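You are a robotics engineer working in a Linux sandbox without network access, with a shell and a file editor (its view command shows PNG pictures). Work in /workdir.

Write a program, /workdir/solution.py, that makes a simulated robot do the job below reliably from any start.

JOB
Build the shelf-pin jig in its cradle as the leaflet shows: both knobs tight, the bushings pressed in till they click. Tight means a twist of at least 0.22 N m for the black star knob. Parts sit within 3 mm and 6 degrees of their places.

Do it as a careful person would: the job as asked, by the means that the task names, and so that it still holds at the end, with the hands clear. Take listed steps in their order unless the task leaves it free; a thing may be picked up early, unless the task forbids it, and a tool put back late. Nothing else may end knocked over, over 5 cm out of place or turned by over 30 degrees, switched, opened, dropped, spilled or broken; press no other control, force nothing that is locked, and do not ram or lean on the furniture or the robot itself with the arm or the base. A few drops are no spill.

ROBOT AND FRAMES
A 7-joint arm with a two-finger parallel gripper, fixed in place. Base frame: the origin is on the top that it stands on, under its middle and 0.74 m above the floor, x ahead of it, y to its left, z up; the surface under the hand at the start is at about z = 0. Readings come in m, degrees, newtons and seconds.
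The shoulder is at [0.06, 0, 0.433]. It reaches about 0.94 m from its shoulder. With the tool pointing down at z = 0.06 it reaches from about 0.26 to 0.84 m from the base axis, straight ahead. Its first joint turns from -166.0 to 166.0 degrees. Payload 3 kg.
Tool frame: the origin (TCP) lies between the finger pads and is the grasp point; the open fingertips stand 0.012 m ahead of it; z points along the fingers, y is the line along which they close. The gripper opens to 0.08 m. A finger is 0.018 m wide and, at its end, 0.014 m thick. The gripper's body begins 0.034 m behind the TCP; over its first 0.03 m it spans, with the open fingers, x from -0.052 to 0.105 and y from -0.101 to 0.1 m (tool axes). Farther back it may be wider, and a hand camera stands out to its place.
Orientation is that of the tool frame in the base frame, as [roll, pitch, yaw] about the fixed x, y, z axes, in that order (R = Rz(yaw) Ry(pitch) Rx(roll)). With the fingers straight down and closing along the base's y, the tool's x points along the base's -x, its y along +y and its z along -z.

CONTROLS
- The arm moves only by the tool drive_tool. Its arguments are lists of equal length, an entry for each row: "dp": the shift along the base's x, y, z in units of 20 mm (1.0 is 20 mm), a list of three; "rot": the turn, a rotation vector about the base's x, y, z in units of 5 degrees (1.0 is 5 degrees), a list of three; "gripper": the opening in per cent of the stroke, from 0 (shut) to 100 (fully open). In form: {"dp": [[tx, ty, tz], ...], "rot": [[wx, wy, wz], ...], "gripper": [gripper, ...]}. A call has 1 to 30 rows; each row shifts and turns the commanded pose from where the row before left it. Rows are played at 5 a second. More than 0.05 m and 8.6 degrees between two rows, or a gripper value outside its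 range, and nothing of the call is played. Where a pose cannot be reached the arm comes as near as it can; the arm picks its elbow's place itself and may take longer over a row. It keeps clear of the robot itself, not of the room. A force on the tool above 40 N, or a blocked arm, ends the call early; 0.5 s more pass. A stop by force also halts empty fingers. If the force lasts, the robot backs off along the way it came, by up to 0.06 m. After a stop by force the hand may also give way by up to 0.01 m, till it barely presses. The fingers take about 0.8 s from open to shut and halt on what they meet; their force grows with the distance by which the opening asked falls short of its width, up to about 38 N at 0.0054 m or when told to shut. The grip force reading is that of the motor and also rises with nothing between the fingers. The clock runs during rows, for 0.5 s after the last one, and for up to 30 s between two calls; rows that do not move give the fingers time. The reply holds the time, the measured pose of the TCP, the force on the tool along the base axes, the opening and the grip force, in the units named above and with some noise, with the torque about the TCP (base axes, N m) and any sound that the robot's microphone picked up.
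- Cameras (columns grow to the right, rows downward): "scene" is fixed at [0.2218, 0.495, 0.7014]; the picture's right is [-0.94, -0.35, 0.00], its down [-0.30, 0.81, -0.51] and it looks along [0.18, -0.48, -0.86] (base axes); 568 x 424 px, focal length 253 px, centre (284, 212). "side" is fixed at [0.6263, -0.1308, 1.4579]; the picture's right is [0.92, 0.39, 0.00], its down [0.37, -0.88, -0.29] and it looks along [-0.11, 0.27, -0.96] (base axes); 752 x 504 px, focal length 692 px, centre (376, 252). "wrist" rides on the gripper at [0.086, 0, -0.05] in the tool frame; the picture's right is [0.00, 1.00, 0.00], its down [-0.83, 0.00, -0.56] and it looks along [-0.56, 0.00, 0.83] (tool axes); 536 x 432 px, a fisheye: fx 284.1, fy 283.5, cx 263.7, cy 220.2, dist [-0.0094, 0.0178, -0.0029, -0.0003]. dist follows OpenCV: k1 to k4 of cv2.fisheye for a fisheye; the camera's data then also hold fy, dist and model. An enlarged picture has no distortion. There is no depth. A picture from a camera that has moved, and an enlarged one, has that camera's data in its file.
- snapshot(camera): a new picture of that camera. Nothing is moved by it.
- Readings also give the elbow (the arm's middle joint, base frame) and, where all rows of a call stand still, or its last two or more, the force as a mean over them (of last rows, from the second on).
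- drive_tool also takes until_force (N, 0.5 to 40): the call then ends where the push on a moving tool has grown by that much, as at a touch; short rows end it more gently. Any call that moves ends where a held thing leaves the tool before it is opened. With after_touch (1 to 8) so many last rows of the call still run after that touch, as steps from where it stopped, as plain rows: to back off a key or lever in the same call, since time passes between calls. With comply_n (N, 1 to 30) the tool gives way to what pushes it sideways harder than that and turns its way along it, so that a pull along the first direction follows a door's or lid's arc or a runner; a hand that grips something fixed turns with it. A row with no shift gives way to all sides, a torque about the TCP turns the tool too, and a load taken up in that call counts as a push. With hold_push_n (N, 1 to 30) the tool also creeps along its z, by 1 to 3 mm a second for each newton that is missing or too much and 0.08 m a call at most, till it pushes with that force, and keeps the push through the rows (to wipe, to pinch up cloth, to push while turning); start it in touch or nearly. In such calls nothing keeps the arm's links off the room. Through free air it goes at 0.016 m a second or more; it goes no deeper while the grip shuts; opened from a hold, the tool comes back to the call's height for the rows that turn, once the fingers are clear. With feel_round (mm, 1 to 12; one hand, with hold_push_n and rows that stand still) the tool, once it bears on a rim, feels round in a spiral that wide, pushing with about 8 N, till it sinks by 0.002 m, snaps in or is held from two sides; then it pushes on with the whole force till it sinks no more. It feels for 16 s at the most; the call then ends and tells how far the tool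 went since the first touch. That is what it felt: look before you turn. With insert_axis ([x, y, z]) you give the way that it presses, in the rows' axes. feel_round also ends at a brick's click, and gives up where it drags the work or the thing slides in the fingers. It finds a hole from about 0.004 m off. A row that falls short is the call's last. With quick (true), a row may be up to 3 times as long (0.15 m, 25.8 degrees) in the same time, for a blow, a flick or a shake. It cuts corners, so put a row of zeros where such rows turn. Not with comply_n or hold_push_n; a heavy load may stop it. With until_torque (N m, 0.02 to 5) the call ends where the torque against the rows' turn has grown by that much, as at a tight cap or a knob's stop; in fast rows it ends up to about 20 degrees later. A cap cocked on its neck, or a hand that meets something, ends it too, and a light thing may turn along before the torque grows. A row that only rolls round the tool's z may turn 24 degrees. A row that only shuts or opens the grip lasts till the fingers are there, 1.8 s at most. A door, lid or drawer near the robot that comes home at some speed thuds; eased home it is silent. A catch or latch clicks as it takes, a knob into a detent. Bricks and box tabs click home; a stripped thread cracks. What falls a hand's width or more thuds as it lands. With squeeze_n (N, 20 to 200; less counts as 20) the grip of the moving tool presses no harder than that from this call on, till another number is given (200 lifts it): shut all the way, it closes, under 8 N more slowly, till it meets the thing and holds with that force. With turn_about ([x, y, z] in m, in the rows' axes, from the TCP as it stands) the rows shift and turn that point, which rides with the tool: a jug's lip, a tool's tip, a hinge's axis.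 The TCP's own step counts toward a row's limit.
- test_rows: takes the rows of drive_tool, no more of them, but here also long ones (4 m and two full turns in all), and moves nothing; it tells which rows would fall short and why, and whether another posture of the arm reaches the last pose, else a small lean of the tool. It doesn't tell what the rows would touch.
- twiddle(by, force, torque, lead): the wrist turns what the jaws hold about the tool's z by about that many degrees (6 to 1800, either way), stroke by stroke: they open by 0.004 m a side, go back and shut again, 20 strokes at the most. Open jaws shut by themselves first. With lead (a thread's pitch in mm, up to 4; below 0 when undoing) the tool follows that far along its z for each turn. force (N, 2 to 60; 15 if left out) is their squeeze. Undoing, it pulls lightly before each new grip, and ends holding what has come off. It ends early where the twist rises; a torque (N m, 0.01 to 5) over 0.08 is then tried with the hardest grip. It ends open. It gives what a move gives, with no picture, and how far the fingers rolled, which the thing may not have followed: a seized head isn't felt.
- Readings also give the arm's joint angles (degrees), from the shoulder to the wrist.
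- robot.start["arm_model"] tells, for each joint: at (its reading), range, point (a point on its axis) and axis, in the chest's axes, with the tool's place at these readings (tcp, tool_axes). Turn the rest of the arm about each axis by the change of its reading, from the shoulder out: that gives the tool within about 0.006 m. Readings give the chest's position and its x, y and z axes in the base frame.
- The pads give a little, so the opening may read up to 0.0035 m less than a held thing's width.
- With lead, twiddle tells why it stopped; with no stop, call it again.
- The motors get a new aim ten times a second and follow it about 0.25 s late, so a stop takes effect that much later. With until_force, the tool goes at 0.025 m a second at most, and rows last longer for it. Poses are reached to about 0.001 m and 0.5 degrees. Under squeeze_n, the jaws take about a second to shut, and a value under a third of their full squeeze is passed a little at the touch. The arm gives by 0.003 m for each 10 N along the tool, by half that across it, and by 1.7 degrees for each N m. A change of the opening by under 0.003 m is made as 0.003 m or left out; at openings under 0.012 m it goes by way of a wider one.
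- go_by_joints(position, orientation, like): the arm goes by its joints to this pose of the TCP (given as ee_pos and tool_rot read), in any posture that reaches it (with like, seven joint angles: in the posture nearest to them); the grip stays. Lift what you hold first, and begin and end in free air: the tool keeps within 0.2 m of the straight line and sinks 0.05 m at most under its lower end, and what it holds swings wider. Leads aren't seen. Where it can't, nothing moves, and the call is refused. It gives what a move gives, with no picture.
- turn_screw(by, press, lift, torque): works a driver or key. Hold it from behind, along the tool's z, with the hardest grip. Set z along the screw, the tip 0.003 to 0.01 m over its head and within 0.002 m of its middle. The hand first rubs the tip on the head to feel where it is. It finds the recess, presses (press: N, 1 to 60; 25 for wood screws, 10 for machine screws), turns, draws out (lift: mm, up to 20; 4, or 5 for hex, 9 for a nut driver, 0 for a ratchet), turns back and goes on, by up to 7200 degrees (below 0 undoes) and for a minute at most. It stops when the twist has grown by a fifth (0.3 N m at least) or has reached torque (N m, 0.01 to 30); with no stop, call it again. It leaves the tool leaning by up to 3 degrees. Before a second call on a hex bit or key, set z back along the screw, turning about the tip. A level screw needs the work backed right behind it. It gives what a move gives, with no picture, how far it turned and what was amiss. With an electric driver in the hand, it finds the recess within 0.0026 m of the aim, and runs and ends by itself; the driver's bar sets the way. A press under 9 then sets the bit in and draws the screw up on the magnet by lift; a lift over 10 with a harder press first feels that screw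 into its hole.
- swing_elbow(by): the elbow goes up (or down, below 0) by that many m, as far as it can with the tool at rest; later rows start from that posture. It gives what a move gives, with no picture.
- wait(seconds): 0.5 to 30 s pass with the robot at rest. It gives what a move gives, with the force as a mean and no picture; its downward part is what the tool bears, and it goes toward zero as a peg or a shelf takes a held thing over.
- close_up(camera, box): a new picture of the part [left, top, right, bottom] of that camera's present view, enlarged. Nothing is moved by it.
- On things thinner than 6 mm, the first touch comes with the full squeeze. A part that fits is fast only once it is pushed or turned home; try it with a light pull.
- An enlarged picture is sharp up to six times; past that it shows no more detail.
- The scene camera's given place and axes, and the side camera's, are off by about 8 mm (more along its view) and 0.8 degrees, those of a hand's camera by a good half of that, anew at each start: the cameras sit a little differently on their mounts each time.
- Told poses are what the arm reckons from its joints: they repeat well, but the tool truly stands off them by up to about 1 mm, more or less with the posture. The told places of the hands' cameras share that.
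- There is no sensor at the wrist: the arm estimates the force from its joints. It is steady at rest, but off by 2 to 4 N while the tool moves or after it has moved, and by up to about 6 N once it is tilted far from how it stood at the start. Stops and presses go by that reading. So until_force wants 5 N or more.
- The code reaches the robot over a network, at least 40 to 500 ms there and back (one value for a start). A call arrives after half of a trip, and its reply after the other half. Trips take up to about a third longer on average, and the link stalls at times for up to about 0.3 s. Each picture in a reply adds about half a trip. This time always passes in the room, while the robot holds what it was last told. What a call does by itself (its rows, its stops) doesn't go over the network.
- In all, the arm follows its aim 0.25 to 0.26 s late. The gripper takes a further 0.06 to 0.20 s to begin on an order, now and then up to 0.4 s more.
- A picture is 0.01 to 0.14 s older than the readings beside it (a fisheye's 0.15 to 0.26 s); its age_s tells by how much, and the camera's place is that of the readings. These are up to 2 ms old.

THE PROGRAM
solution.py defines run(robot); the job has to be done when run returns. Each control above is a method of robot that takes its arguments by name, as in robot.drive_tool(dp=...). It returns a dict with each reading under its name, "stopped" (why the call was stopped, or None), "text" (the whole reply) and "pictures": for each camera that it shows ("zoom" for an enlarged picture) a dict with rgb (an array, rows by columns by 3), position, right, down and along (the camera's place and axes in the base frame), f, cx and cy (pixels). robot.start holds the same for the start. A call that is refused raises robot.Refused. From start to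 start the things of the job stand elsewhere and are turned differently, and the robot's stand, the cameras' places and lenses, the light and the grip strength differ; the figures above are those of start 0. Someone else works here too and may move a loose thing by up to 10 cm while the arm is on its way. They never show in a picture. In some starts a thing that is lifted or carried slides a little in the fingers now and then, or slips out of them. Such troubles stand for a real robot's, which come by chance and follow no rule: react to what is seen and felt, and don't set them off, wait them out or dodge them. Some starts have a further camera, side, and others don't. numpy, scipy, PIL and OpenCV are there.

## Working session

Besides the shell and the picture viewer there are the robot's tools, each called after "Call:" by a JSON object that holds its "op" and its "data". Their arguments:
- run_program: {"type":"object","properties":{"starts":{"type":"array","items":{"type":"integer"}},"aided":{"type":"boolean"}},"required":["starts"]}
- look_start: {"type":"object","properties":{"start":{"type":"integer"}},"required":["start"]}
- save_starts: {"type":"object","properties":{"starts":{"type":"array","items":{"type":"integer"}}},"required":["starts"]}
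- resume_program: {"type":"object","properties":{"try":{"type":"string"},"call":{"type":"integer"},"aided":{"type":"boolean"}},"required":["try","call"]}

Start 0 reads:
clock: 0.0
ee_pos: [0.4613, -0.0146, 0.3072]
tool_rot: [-180.0, 0.0, -180.0]
force: [0.0, 0.0, 0.0]
wrist_torque: [0.0, 0.0, 0.0]
gripper_width: 0.08
finger_force: 0.0
joint angles: [-2.0, -13.5, -0.1, 154.2, 0.0, 39.3, -2.1]
elbow: [0.067, -0.0, 0.76]
chest position: [-0.0002, 0.0001, 0.4333]
chest axes: [[1.0, -0.0001, 0.0], [0.0001, 1.0, 0.0], [0.0, 0.0, 1.0]]
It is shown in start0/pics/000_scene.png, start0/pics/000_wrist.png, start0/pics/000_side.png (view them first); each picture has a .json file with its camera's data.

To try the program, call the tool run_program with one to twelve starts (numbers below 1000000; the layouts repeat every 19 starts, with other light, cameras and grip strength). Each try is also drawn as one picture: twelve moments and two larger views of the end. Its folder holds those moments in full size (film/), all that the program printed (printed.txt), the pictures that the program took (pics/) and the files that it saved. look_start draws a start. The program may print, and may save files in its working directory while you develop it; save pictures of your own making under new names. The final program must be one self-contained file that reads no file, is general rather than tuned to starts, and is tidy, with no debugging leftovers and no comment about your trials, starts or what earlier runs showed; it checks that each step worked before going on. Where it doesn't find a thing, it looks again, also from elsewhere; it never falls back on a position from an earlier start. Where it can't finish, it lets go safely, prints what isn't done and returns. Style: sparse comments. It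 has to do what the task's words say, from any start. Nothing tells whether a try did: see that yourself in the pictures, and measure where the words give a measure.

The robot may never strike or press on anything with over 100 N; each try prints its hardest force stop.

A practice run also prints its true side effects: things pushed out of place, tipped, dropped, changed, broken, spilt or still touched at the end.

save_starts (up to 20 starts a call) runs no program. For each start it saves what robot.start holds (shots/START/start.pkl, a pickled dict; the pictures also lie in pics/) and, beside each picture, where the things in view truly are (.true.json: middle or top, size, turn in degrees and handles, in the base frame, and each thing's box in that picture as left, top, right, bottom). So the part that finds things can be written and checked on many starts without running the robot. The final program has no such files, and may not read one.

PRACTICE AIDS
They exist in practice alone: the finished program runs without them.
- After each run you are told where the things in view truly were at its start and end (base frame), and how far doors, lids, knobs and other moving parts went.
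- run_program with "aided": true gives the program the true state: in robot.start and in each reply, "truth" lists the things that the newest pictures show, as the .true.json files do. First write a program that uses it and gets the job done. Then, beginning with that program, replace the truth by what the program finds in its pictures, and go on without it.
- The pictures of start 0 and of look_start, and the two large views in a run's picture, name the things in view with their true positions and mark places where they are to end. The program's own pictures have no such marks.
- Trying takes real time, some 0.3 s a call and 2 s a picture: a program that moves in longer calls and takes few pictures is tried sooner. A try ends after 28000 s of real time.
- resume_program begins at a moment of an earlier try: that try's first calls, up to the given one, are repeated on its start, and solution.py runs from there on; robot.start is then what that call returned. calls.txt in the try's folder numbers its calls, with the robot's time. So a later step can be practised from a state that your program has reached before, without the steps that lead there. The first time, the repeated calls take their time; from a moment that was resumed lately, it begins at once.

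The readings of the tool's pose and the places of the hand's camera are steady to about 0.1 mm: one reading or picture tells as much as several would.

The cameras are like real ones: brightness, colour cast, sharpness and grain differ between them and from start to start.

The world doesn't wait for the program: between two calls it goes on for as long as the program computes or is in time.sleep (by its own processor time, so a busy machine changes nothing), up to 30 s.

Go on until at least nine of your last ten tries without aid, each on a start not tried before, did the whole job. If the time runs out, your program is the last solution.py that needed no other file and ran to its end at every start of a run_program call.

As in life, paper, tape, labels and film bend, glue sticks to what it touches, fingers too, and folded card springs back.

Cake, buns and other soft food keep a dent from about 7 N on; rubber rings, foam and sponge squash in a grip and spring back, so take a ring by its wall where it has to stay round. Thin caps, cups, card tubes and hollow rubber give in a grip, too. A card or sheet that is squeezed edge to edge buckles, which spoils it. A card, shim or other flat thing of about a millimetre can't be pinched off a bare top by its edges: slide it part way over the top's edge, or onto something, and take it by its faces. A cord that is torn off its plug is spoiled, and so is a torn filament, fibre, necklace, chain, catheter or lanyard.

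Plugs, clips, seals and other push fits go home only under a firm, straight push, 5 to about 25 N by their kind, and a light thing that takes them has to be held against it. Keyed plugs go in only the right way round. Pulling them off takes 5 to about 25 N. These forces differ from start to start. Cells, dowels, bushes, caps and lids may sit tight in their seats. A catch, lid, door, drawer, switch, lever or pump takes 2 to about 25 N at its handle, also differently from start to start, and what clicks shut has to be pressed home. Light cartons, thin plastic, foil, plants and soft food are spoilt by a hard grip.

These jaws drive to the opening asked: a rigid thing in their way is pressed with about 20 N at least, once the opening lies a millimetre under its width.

```bash
cd /workdir; ls -laR . | head -50; cat start0/pics/*.json
```

```text
.:
total 16
drwxr-xr-x  4 agent agent 4096 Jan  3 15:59 .
drwxr-xr-x 22 root  root  4096 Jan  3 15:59 ..
drwxr-xr-x  2 agent agent 4096 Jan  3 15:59 pics
drwxr-xr-x  3 agent agent 4096 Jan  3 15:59 start0

./pics:
total 8
drwxr-xr-x 2 agent agent 4096 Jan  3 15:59 .
drwxr-xr-x 4 agent agent 4096 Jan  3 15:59 ..

./start0:
total 12
drwxr-xr-x 3 agent agent 4096 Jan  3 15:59 .
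drwxr-xr-x 4 agent agent 4096 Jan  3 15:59 ..
drwxr-xr-x 2 agent agent 4096 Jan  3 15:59 pics

./start0/pics:
total 1312
drwxr-xr-x 2 agent agent   4096 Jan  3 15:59 .
drwxr-xr-x 3 agent agent   4096 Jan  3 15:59 ..
-rw-r--r-- 1 agent agent    196 Jan  1  1970 000_scene.json
-rw-r--r-- 1 agent agent 382966 Jan  1  1970 000_scene.png
-rw-r--r-- 1 agent agent    197 Jan  1  1970 000_side.json
-rw-r--r-- 1 agent agent 584165 Jan  1  1970 000_side.png
-rw-r--r-- 1 agent agent    272 Jan  1  1970 000_wrist.json
-rw-r--r-- 1 agent agent 351184 Jan  1  1970 000_wrist.png
{"position": [0.2218, 0.495, 0.7014], "right": [-0.938, -0.3466, 0.0], "down": [-0.2979, 0.8064, -0.5109], "along": [0.177, -0.4792, -0.8597], "f": 252.7, "cx": 284.0, "cy": 212.0, "age_s": 0.069}{"position": [0.6263, -0.1308, 1.4579], "right": [0.9201, 0.3916, 0.0], "down": [0.3748, -0.8807, -0.2898], "along": [-0.1135, 0.2667, -0.9571], "f": 692.4, "cx": 376.0, "cy": 252.0, "age_s": 0.07}{"position": [0.3746, -0.0131, 0.3576], "right": [-0.0006, 1.0, 0.0004], "down": [0.8271, 0.0003, 0.562], "along": [0.562, 0.0007, -0.8271], "f": 284.1, "cx": 263.7, "cy": 220.2, "fy": 283.5, "dist": [-0.0094, 0.0178, -0.0029, -0.0003], "model": "fisheye", "age_s": 0.184}
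```

View /workdir/start0/pics/000_scene.png

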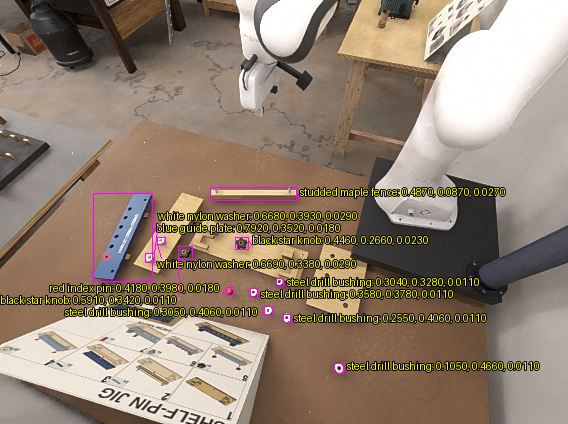

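View /workdir/start0/pics/000_wrist.png

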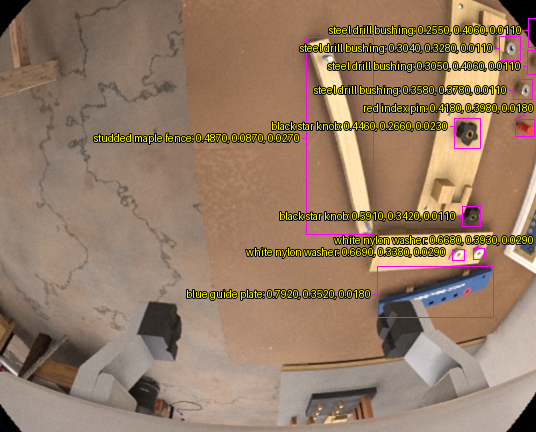

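View /workdir/start0/pics/000_side.png

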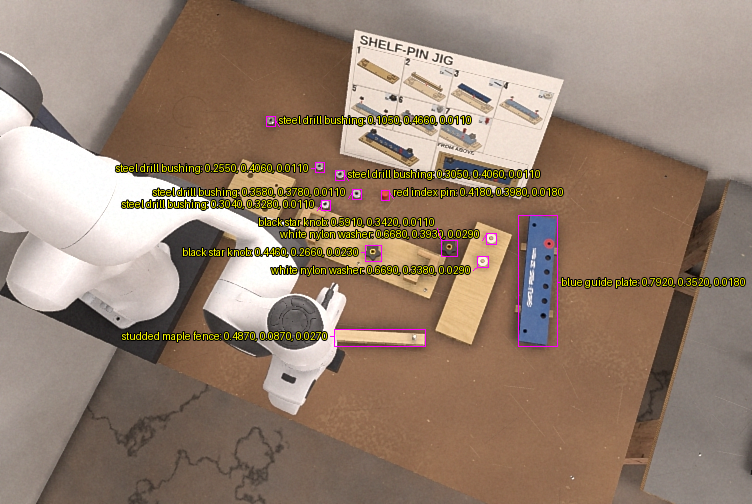

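Call:
{"op": "save_starts", "data": {"starts": [0,1,2,3,4,5,6,7,8,9,10,11,12,13,14,15,16,17,18]}}

```text
shots/0: start.pkl, pics/000_scene.true.json, pics/000_wrist.true.json, pics/000_side.true.json
shots/1: start.pkl, pics/000_scene.true.json, pics/000_wrist.true.json, pics/000_side.true.json
shots/2: start.pkl, pics/000_scene.true.json, pics/000_wrist.true.json, pics/000_side.true.json
shots/3: start.pkl, pics/000_scene.true.json, pics/000_wrist.true.json, pics/000_side.true.json
shots/4: start.pkl, pics/000_scene.true.json, pics/000_wrist.true.json, pics/000_side.true.json
shots/5: start.pkl, pics/000_scene.true.json, pics/000_wrist.true.json, pics/000_side.true.json
shots/6: start.pkl, pics/000_scene.true.json, pics/000_wrist.true.json, pics/000_side.true.json
shots/7: start.pkl, pics/000_scene.true.json, pics/000_wrist.true.json, pics/000_side.true.json
shots/8: start.pkl, pics/000_scene.true.json, pics/000_wrist.true.json, pics/000_side.true.json
shots/9: start.pkl, pics/000_scene.true.json, pics/000_wrist.true.json, pics/000_side.true.json
shots/10: start.pkl, pics/000_scene.true.json, pics/000_wrist.true.json, pics/000_side.true.json
shots/11: start.pkl, pics/000_scene.true.json, pics/000_wrist.true.json, pics/000_side.true.json
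shots/12: start.pkl, pics/000_scene.true.json, pics/000_wrist.true.json, pics/000_side.true.json
shots/13: start.pkl, pics/000_scene.true.json, pics/000_wrist.true.json, pics/000_side.true.json
shots/14: start.pkl, pics/000_scene.true.json, pics/000_wrist.true.json, pics/000_side.true.json
shots/15: start.pkl, pics/000_scene.true.json, pics/000_wrist.true.json, pics/000_side.true.json
shots/16: start.pkl, pics/000_scene.true.json, pics/000_wrist.true.json, pics/000_side.true.json
shots/17: start.pkl, pics/000_scene.true.json, pics/000_wrist.true.json, pics/000_side.true.json
shots/18: start.pkl, pics/000_scene.true.json, pics/000_wrist.true.json, pics/000_side.true.json
```

```bash
cd /workdir; nproc; free -g; python3 -c "import cv2,scipy,numpy,sys;print(cv2.__version__,scipy.__version__,numpy.__version__,sys.version)"; pip list 2>/dev/null | head -50
```

```text
2
               total        used        free      shared  buff/cache   available
Mem:               3           0           3           0           0           3
Swap:              0           0           0
4.12.0 1.16.1 2.3.5 3.13.15 (main, Aug  5 2026, 12:25:43) [GCC 15.3.0]
```

```bash
cd /workdir; ls shots/0 shots/0/pics; cat shots/0/pics/000_side.true.json; python3 -c "
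import pickle
s=pickle.load(open('shots/0/start.pkl','rb'))
for k,v in s.items():
    if k=='pictures':
        for c,p in v.items(): print(c,{a:(b if a!='rgb' else b.shape) for a,b in p.items()})
    else: print(k,':',v)
"
```

```text
shots/0:
pics
start.pkl

shots/0/pics:
000_scene.json
000_scene.png
000_scene.true.json
000_side.json
000_side.png
000_side.true.json
000_wrist.json
000_wrist.png
000_wrist.true.json
{"time_s": 0.0, "things": [{"name": "studded maple fence", "centre": [0.487, 0.087, 0.027], "size": [0.28, 0.022, 0.053], "yaw": 20.0, "tilt": 0, "foot_top_z": [0.0, 0.053], "box": [334, 329, 425, 346]}, {"name": "blue guide plate", "centre": [0.792, 0.352, 0.018], "size": [0.28, 0.058, 0.012], "yaw": 105.0, "tilt": 0, "foot_top_z": [0.012, 0.024], "box": [518, 215, 557, 346]}, {"name": "red index pin", "centre": [0.418, 0.398, 0.018], "size": [0.016, 0.016, 0.036], "yaw": 23.0, "tilt": 0, "foot_top_z": [0.0, 0.036], "box": [381, 190, 389, 200]}, {"name": "white nylon washer", "centre": [0.669, 0.338, 0.029], "size": [0.022, 0.022, 0.006], "yaw": 1.0, "tilt": 0, "foot_top_z": [0.026, 0.032], "box": [477, 256, 488, 267]}, {"name": "white nylon washer", "centre": [0.668, 0.393, 0.029], "size": [0.022, 0.022, 0.006], "yaw": 1.0, "tilt": 0, "foot_top_z": [0.026, 0.032], "box": [486, 233, 496, 244]}, {"name": "steel drill bushing", "centre": [0.305, 0.406, 0.011], "size": [0.02, 0.02, 0.022], "yaw": 129.0, "tilt": 0, "foot_top_z": [0.0, 0.022], "box": [335, 170, 344, 180]}, {"name": "steel drill bushing", "centre": [0.105, 0.466, 0.011], "size": [0.02, 0.02, 0.022], "yaw": 149.0, "tilt": 0, "foot_top_z": [0.0, 0.022], "box": [266, 116, 275, 126]}, {"name": "steel drill bushing", "centre": [0.358, 0.378, 0.011], "size": [0.02, 0.02, 0.022], "yaw": 142.0, "tilt": 0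, "foot_top_z": [0.0, 0.022], "box": [352, 189, 361, 199]}, {"name": "steel drill bushing", "centre": [0.255, 0.406, 0.011], "size": [0.02, 0.02, 0.022], "yaw": 55.0, "tilt": 0, "foot_top_z": [0.0, 0.022], "box": [315, 162, 324, 172]}, {"name": "steel drill bushing", "centre": [0.304, 0.328, 0.011], "size": [0.02, 0.02, 0.022], "yaw": -171.0, "tilt": 0, "foot_top_z": [0.0, 0.022], "box": [321, 200, 330, 210]}, {"name": "black star knob", "centre": [0.591, 0.342, 0.011], "size": [0.034, 0.035, 0.022], "yaw": -143.0, "tilt": 0, "foot_top_z": [0.0, 0.022], "box": [441, 240, 457, 256]}, {"name": "black star knob", "centre": [0.446, 0.266, 0.023], "size": [0.034, 0.035, 0.022], "yaw": 78.0, "tilt": 0, "foot_top_z": [0.012, 0.034], "box": [365, 245, 381, 261]}]}stopped : None
text : clock: 0.0
ee_pos: [0.4613, -0.0146, 0.3072]
tool_rot: [-180.0, 0.0, -180.0]
force: [0.0, 0.0, 0.0]
wrist_torque: [0.0, 0.0, 0.0]
gripper_width: 0.08
finger_force: 0.0
joint angles: [-2.0, -13.5, -0.1, 154.2, 0.0, 39.3, -2.1]
elbow: [0.067, -0.0, 0.76]
chest position: [-0.0002, 0.0001, 0.4333]
chest axes: [[1.0, -0.0001, 0.0], [0.0001, 1.0, 0.0], [0.0, 0.0, 1.0]]
clock : 0.0
ee_pos : [0.4613, -0.0146, 0.3072]
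tool_rot : [-180.0, 0.0, -180.0]
force : [0.0, 0.0, 0.0]
wrist_torque : [0.0, 0.0, 0.0]
gripper_width : 0.08
finger_force : 0.0
joint angles : [-2.0, -13.5, -0.1, 154.2, 0.0, 39.3, -2.1]
elbow : [0.067, -0.0, 0.76]
chest position : [-0.0002, 0.0001, 0.4333]
chest axes : [[1.0, -0.0001, 0.0], [0.0001, 1.0, 0.0], [0.0, 0.0, 1.0]]
scene {'position': array([0.2218, 0.495 , 0.7014]), 'right': array([-0.938 , -0.3466,  0.    ]), 'down': array([-0.2979,  0.8064, -0.5109]), 'along': array([ 0.177 , -0.4792, -0.8597]), 'f': 252.7, 'cx': 284.0, 'cy': 212.0, 'age_s': 0.069, 'rgb': (424, 568, 3)}
wrist {'position': array([ 0.3746, -0.0131,  0.3576]), 'right': array([-6.e-04,  1.e+00,  4.e-04]), 'down': array([8.271e-01, 3.000e-04, 5.620e-01]), 'along': array([ 5.620e-01,  7.000e-04, -8.271e-01]), 'f': 284.1, 'cx': 263.7, 'cy': 220.2, 'fy': 283.5, 'dist': array([-0.0094,  0.0178, -0.0029, -0.0003]), 'model': 'fisheye', 'age_s': 0.184, 'rgb': (432, 536, 3)}
side {'position': array([ 0.6263, -0.1308,  1.4579]), 'right': array([0.9201, 0.3916, 0.    ]), 'down': array([ 0.3748, -0.8807, -0.2898]), 'along': array([-0.1135,  0.2667, -0.9571]), 'f': 692.4, 'cx': 376.0, 'cy': 252.0, 'age_s': 0.07, 'rgb': (504, 752, 3)}
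arm_model : {'at': [-2.02, -13.45, -0.05, 154.2, -0.03, 39.26, -2.1], 'range': [[-164.0, 164.0], [-99.0, 99.0], [-164.0, 164.0], [6.0, 174.0], [-164.0, 164.0], [-33.0, 179.0], [-209.0, 119.0]], 'point': [[0.06, 0.0, 0.0], [0.06, 0.0, 0.0], [-0.0135, 0.0026, 0.3074], [0.0667, -0.0003, 0.3266], [0.3734, -0.0114, 0.0814], [0.3734, -0.0114, 0.0814], [0.4613, -0.0145, -0.0256]], 'axis': [[0.0, 0.0, 1.0], [0.0352, 0.9994, 0.0], [-0.2325, 0.0082, 0.9726], [0.0362, 0.9993, 0.0002], [0.6323, -0.0227, -0.7744], [0.0358, 0.9994, -0.0001], [-0.0003, -0.0001, -1.0]], 'slides': [False, False, False, False, False, False, False], 'tcp': [0.4613, -0.0145, -0.1256], 'tool_axes': [[-1.0, -0.0008, 0.0003], [-0.0008, 1.0, -0.0001], [-0.0003, -0.0001, -1.0]]}
```

```bash
cd /workdir; cat > mont.py <<'E'
import pickle,numpy as np,cv2,sys
def mont(ims,cols,scale=1.0):
    h=max(i.shape[0] for i in ims);w=max(i.shape[1] for i in ims)
    rows=(len(ims)+cols-1)//cols
    M=np.zeros((rows*h,cols*w,3),np.uint8)
    for k,i in enumerate(ims):
        M[(k//cols)*h:(k//cols)*h+i.shape[0],(k%cols)*w:(k%cols)*w+i.shape[1]]=i
    if scale!=1: M=cv2.resize(M,None,fx=scale,fy=scale,interpolation=cv2.INTER_AREA if scale<1 else cv2.INTER_CUBIC)
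    return M
if __name__=='__main__':
    ims=[]
    for s in range(19):
        st=pickle.load(open(f'shots/{s}/start.pkl','rb'))
        im=st['pictures']['scene']['rgb'][:,:,::-1].copy()
        cv2.putText(im,str(s),(5,25),0,1,(0,255,255),2)
        ims.append(im)
        print(s,list(st['pictures']),st['ee_pos'],st['tool_rot'],st['pictures']['scene']['position'],st['pictures']['scene']['f'],st['pictures']['scene']['rgb'].shape,st['pictures']['wrist']['f'],st['pictures']['wrist']['rgb'].shape,st['chest position'])
    cv2.imwrite('m1.png',mont(ims[:9],3))
    cv2.imwrite('m2.png',mont(ims[9:],4))
E
python3 mont.py
cat > solution.py <<'E'
import numpy as np
def run(robot):
    r=robot.close_up(camera='side',box=[335,25,570,200])
    print(r['text'])
    r=robot.close_up(camera='side',box=[340,40,455,120])
    r=robot.close_up(camera='side',box=[445,60,565,140])
    r=robot.close_up(camera='side',box=[335,85,460,170])
    r=robot.close_up(camera='side',box=[425,110,550,200])
    r=robot.close_up(camera='side',box=[215,140,345,240])
    r=robot.close_up(camera='side',box=[320,190,460,300])
    r=robot.close_up(camera='side',box=[420,205,580,355])
    r=robot.close_up(camera='scene',box=[0,290,280,424])
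    for k,v in r['pictures']['zoom'].items(): print(k, v if k!='rgb' else v.shape)
E
```

```text
0 ['scene', 'wrist', 'side'] [0.4613, -0.0146, 0.3072] [-180.0, 0.0, -180.0] [0.2218 0.495  0.7014] 252.7 (424, 568, 3) 284.1 (432, 536, 3) [-0.0002, 0.0001, 0.4333]
1 ['scene', 'wrist', 'side'] [0.2373, 0.3996, 0.2913] [-179.9, 0.0, -179.9] [0.3985 0.4963 0.5407] 264.4 (424, 568, 3) 284.1 (432, 536, 3) [-0.0001, -0.0001, 0.433]
2 ['scene', 'wrist', 'side'] [0.4984, 0.2548, 0.3185] [180.0, 0.0, 180.0] [0.223  0.4995 0.7004] 217.3 (424, 568, 3) 284.1 (432, 536, 3) [0.0002, -0.0001, 0.4329]
3 ['scene', 'wrist', 'side'] [0.4936, 0.2642, 0.2503] [180.0, 0.0, -180.0] [ 0.0569 -0.4966  0.7034] 290.3 (424, 568, 3) 284.1 (432, 536, 3) [-0.0001, -0.0002, 0.4331]
4 ['scene', 'wrist', 'side'] [0.2254, 0.376, 0.3239] [-180.0, 0.0, -179.9] [0.3974 0.4931 0.543 ] 222.3 (424, 568, 3) 284.1 (432, 536, 3) [0.0, 0.0, 0.4329]
5 ['scene', 'wrist', 'side'] [0.3252, 0.36, 0.2526] [-180.0, 0.0, 179.9] [ 0.2192 -0.4927  0.5431] 250.0 (424, 568, 3) 284.1 (432, 536, 3) [-0.0, 0.0001, 0.433]
6 ['scene', 'wrist', 'side'] [0.0531, 0.4808, 0.2984] [180.0, 0.0, -180.0] [0.3972 0.4978 0.5405] 190.3 (424, 568, 3) 284.1 (432, 536, 3) [0.0001, 0.0002, 0.433]
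7 ['scene', 'wrist', 'side'] [0.3778, 0.3766, 0.3548] [-180.0, 0.0, 180.0] [ 0.0489 -0.6428  0.7029] 233.1 (424, 568, 3) 284.1 (432, 536, 3) [-0.0, 0.0001, 0.433]
8 ['scene', 'wrist', 'side'] [0.1127, 0.4737, 0.2499] [-180.0, 0.0, -180.0] [ 0.4026 -0.6413  0.7052] 259.0 (424, 568, 3) 284.1 (432, 536, 3) [0.0001, 0.0001, 0.4331]
9 ['scene', 'wrist', 'side'] [0.5123, -0.1314, 0.2577] [-180.0, 0.0, -180.0] [ 0.0511 -0.643   0.7028] 242.3 (424, 568, 3) 284.1 (432, 536, 3) [0.0, -0.0, 0.4329]
10 ['scene', 'wrist', 'side'] [0.4333, -0.0378, 0.3321] [-180.0, 0.0, 180.0] [ 0.0535 -0.6448  0.542 ] 190.3 (424, 568, 3) 284.1 (432, 536, 3) [0.0, -0.0001, 0.433]
11 ['scene', 'wrist', 'side'] [0.4917, -0.1553, 0.261] [-180.0, 0.0, -179.9] [ 0.3983 -0.495   0.5414] 253.3 (424, 568, 3) 284.1 (432, 536, 3) [-0.0, -0.0, 0.4332]
12 ['scene', 'wrist', 'side'] [0.4566, 0.3235, 0.2947] [180.0, 0.0, -180.0] [ 0.22   -0.6428  0.7029] 249.7 (424, 568, 3) 284.1 (432, 536, 3) [-0.0001, -0.0, 0.433]
13 ['scene', 'wrist', 'side'] [0.4809, 0.062, 0.2601] [-180.0, 0.0, 180.0] [ 0.0583 -0.6454  0.7058] 226.7 (424, 568, 3) 284.1 (432, 536, 3) [0.0001, -0.0, 0.4331]
14 ['scene', 'wrist', 'side'] [-0.0855, 0.4777, 0.2716] [180.0, -0.1, -180.0] [0.0491 0.6463 0.5407] 216.2 (424, 568, 3) 284.1 (432, 536, 3) [-0.0, -0.0001, 0.4329]
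15 ['scene', 'wrist', 'side'] [0.3898, -0.2413, 0.3401] [-180.0, 0.0, 179.9] [ 0.0549 -0.6448  0.5428] 213.4 (424, 568, 3) 284.1 (432, 536, 3) [-0.0001, -0.0001, 0.4329]
16 ['scene', 'wrist', 'side'] [0.4634, 0.3141, 0.301] [180.0, 0.0, 179.9] [ 0.2184 -0.6423  0.7035] 242.5 (424, 568, 3) 284.1 (432, 536, 3) [-0.0001, -0.0, 0.4331]
17 ['scene', 'wrist', 'side'] [0.455, 0.2897, 0.3166] [-180.0, 0.0, -180.0] [0.2227 0.6466 0.5409] 190.3 (424, 568, 3) 284.1 (432, 536, 3) [0.0, -0.0001, 0.4328]
18 ['scene', 'wrist', 'side'] [0.4378, -0.2344, 0.3069] [-180.0, 0.0, -180.0] [ 0.0559 -0.4946  0.5437] 213.2 (424, 568, 3) 284.1 (432, 536, 3) [0.0001, 0.0002, 0.4329]
```

View /workdir/m1.png

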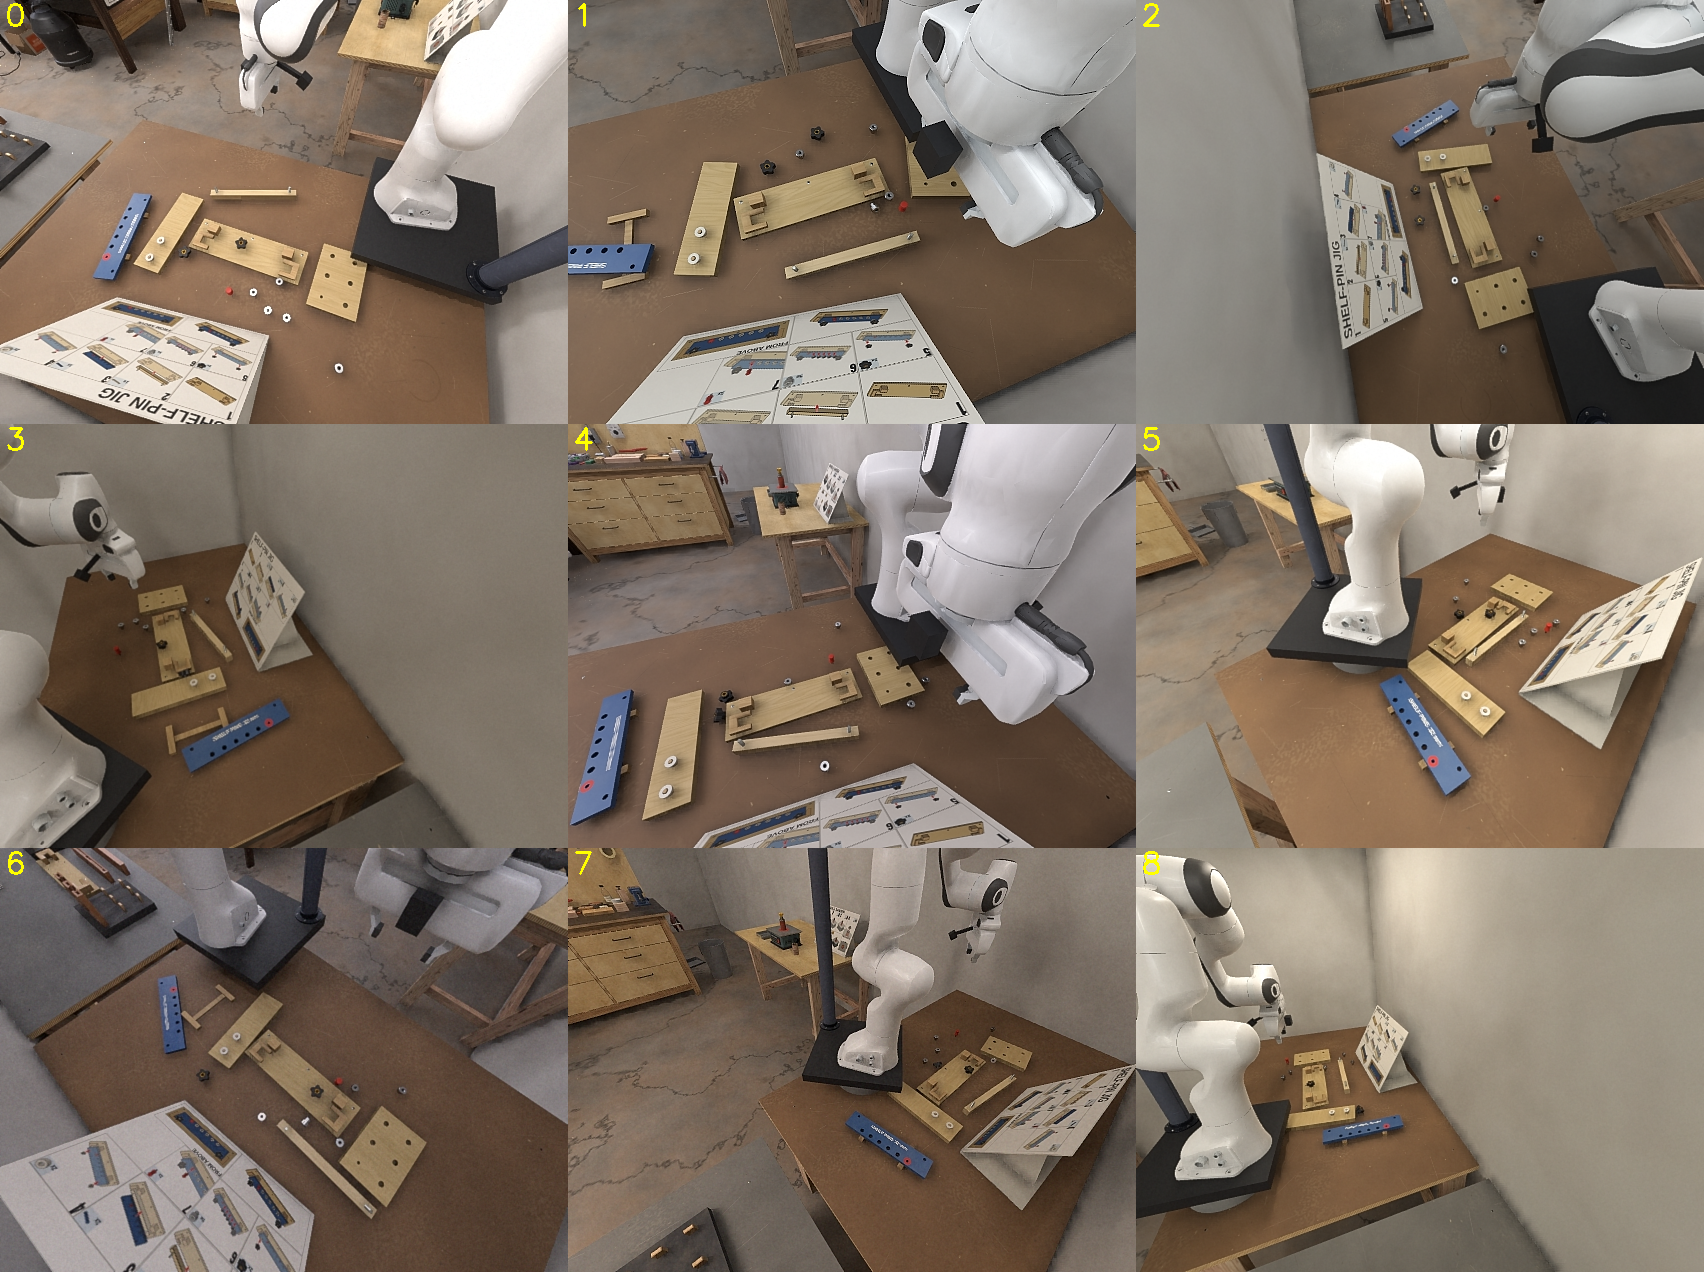

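Call:
{"op": "run_program", "data": {"starts": [0]}}

```text
start 0: the program ran to its end; ended at 4 s after 9 calls; force stops 0; side effects: none; picture: runs/002_start0/film.png
truly, at the start (base frame, m): studded maple fence middle [0.487, 0.087, 0.027], turned 20.0 degrees; blue guide plate middle [0.792, 0.352, 0.018], turned 105.0 degrees; red index pin middle [0.418, 0.398, 0.018], turned 23.0 degrees; white nylon washer middle [0.669, 0.338, 0.029], turned 1.0 degrees; white nylon washer middle [0.668, 0.393, 0.029], turned 1.0 degrees; steel drill bushing middle [0.305, 0.406, 0.011], turned 129.0 degrees; steel drill bushing middle [0.105, 0.466, 0.011], turned 149.0 degrees; steel drill bushing middle [0.358, 0.378, 0.011], turned 142.0 degrees; steel drill bushing middle [0.255, 0.406, 0.011], turned 55.0 degrees; steel drill bushing middle [0.304, 0.328, 0.011], turned -171.0 degrees; black star knob middle [0.591, 0.342, 0.011], turned -143.0 degrees; black star knob middle [0.446, 0.266, 0.023], turned 78.0 degrees
truly, at the end (base frame, m): studded maple fence middle [0.487, 0.087, 0.027], turned 20.0 degrees; blue guide plate middle [0.792, 0.352, 0.018], turned 105.0 degrees; red index pin middle [0.418, 0.398, 0.018], turned 23.0 degrees; white nylon washer middle [0.669, 0.338, 0.029], turned 1.0 degrees; white nylon washer middle [0.668, 0.393, 0.029], turned 1.0 degrees; steel drill bushing middle [0.305, 0.406, 0.011], turned 129.0 degrees; steel drill bushing middle [0.105, 0.466, 0.011], turned 149.0 degrees; steel drill bushing middle [0.358, 0.378, 0.011], turned 142.0 degrees; steel drill bushing middle [0.255, 0.406, 0.011], turned 55.0 degrees; steel drill bushing middle [0.304, 0.328, 0.011], turned -171.0 degrees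; black star knob middle [0.591, 0.342, 0.011], turned -143.0 degrees; black star knob middle [0.446, 0.266, 0.023], turned 78.0 degrees
2.88 times; it has an f, cx and cy of its own
position [0.2218 0.495  0.7014]
right [-0.938  -0.3466  0.    ]
down [-0.2979  0.8064 -0.5109]
along [ 0.177  -0.4792 -0.8597]
f 512.5
cx 576.1
cy -6.1
age_s 0.08
rgb (424, 568, 3)
```

```bash
cd /workdir; ls runs/* runs/002_start0/pics; cat runs/002_start0/printed.txt | head -30; cat runs/002_start0/calls.txt
```

```text
runs/002_start0:
calls.txt
film
film.png
pics
printed.txt
solution.py

runs/002_start0/pics:
000_scene.json
000_scene.png
000_side.json
000_side.png
000_wrist.json
000_wrist.png
001_zoom.json
001_zoom.png
002_zoom.json
002_zoom.png
003_zoom.json
003_zoom.png
004_zoom.json
004_zoom.png
005_zoom.json
005_zoom.png
006_zoom.json
006_zoom.png
007_zoom.json
007_zoom.png
008_zoom.json
008_zoom.png
009_zoom.json
009_zoom.png
2.88 times; it has an f, cx and cy of its own
position [0.2218 0.495  0.7014]
right [-0.938  -0.3466  0.    ]
down [-0.2979  0.8064 -0.5109]
along [ 0.177  -0.4792 -0.8597]
f 512.5
cx 576.1
cy -6.1
age_s 0.08
rgb (424, 568, 3)
1 0.2 s close_up
2 0.6 s close_up
3 1.0 s close_up
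4 1.4 s close_up
5 1.8 s close_up
6 2.2 s close_up
7 2.6 s close_up
8 3.0 s close_up
9 3.4 s close_up
```

View /workdir/runs/002_start0/film.png

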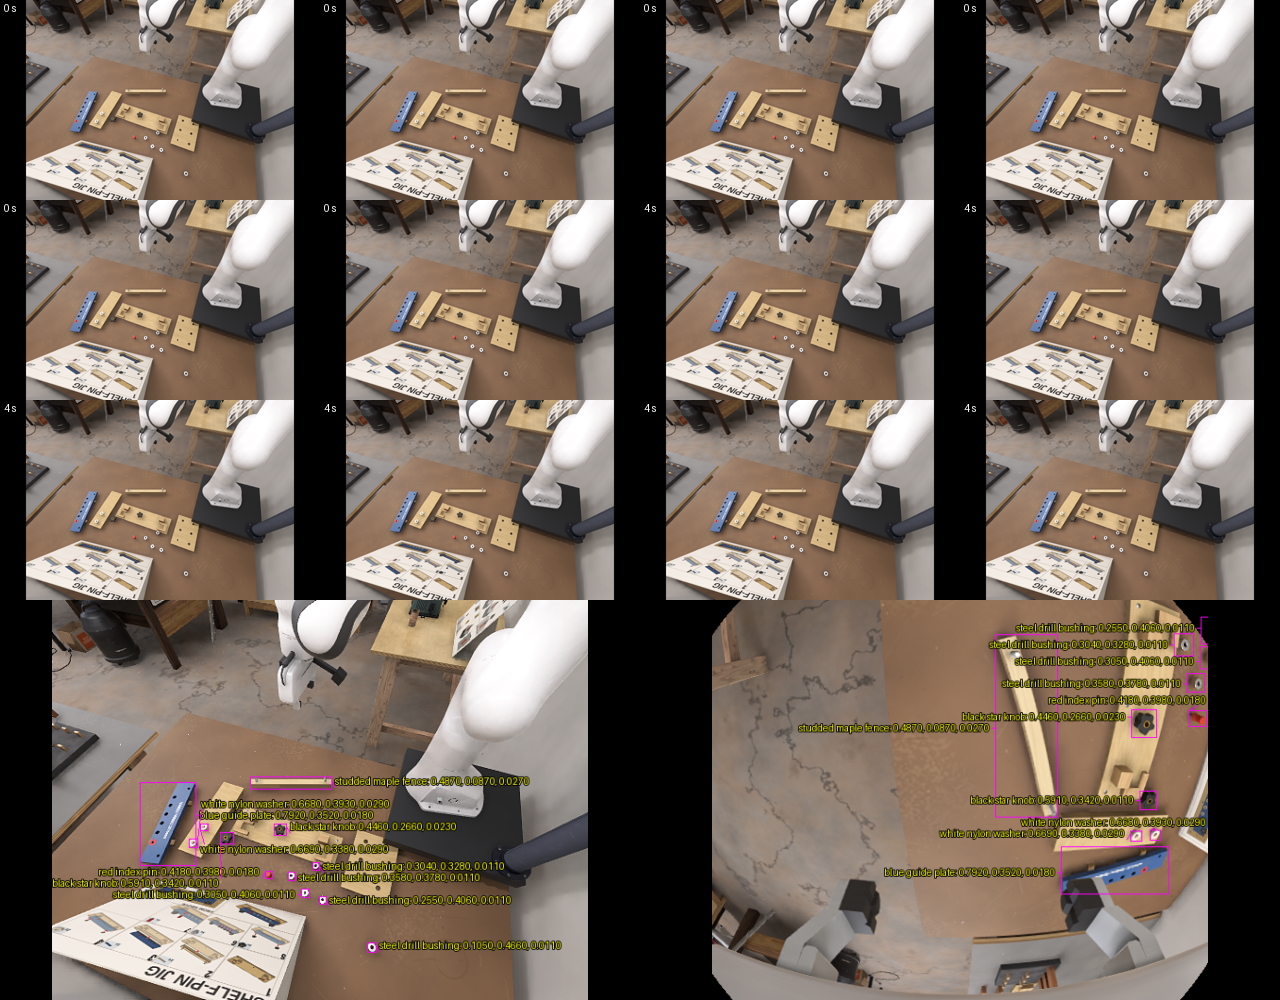

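View /workdir/runs/002_start0/pics/001_zoom.png

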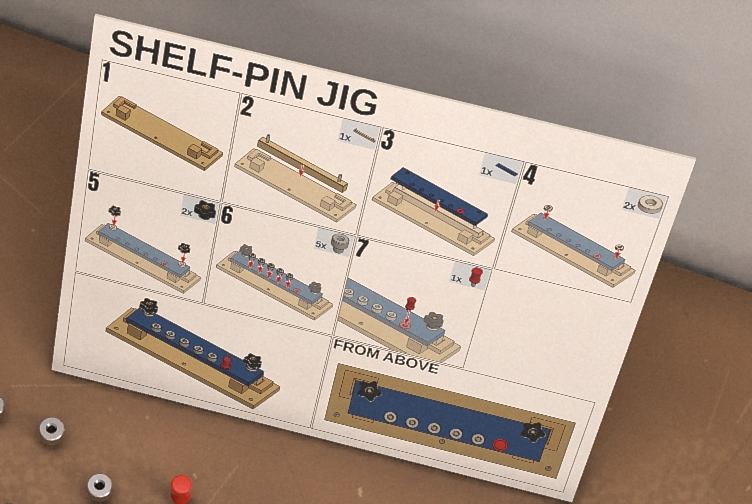

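```bash
cd /workdir; python3 -c "
from mont import *
ims=[cv2.imread(f'runs/002_start0/pics/00{i}_zoom.png') for i in range(2,10)]
cv2.imwrite('m1.png',mont(ims[:4],2)); cv2.imwrite('m2.png',mont(ims[4:],2))"; cat runs/002_start0/pics/00[12]_zoom.json
```

```text
{"position": [0.6263, -0.1308, 1.4579], "right": [0.9201, 0.3916, 0.0], "down": [0.3748, -0.8807, -0.2898], "along": [-0.1135, 0.2667, -0.9571], "f": 1994.0, "cx": 155.7, "cy": 653.8, "age_s": 0.049}{"position": [0.6263, -0.1308, 1.4579], "right": [0.9201, 0.3916, 0.0], "down": [0.3748, -0.8807, -0.2898], "along": [-0.1135, 0.2667, -0.9571], "f": 4361.9, "cx": 240.6, "cy": 1335.6, "age_s": 0.048}
```

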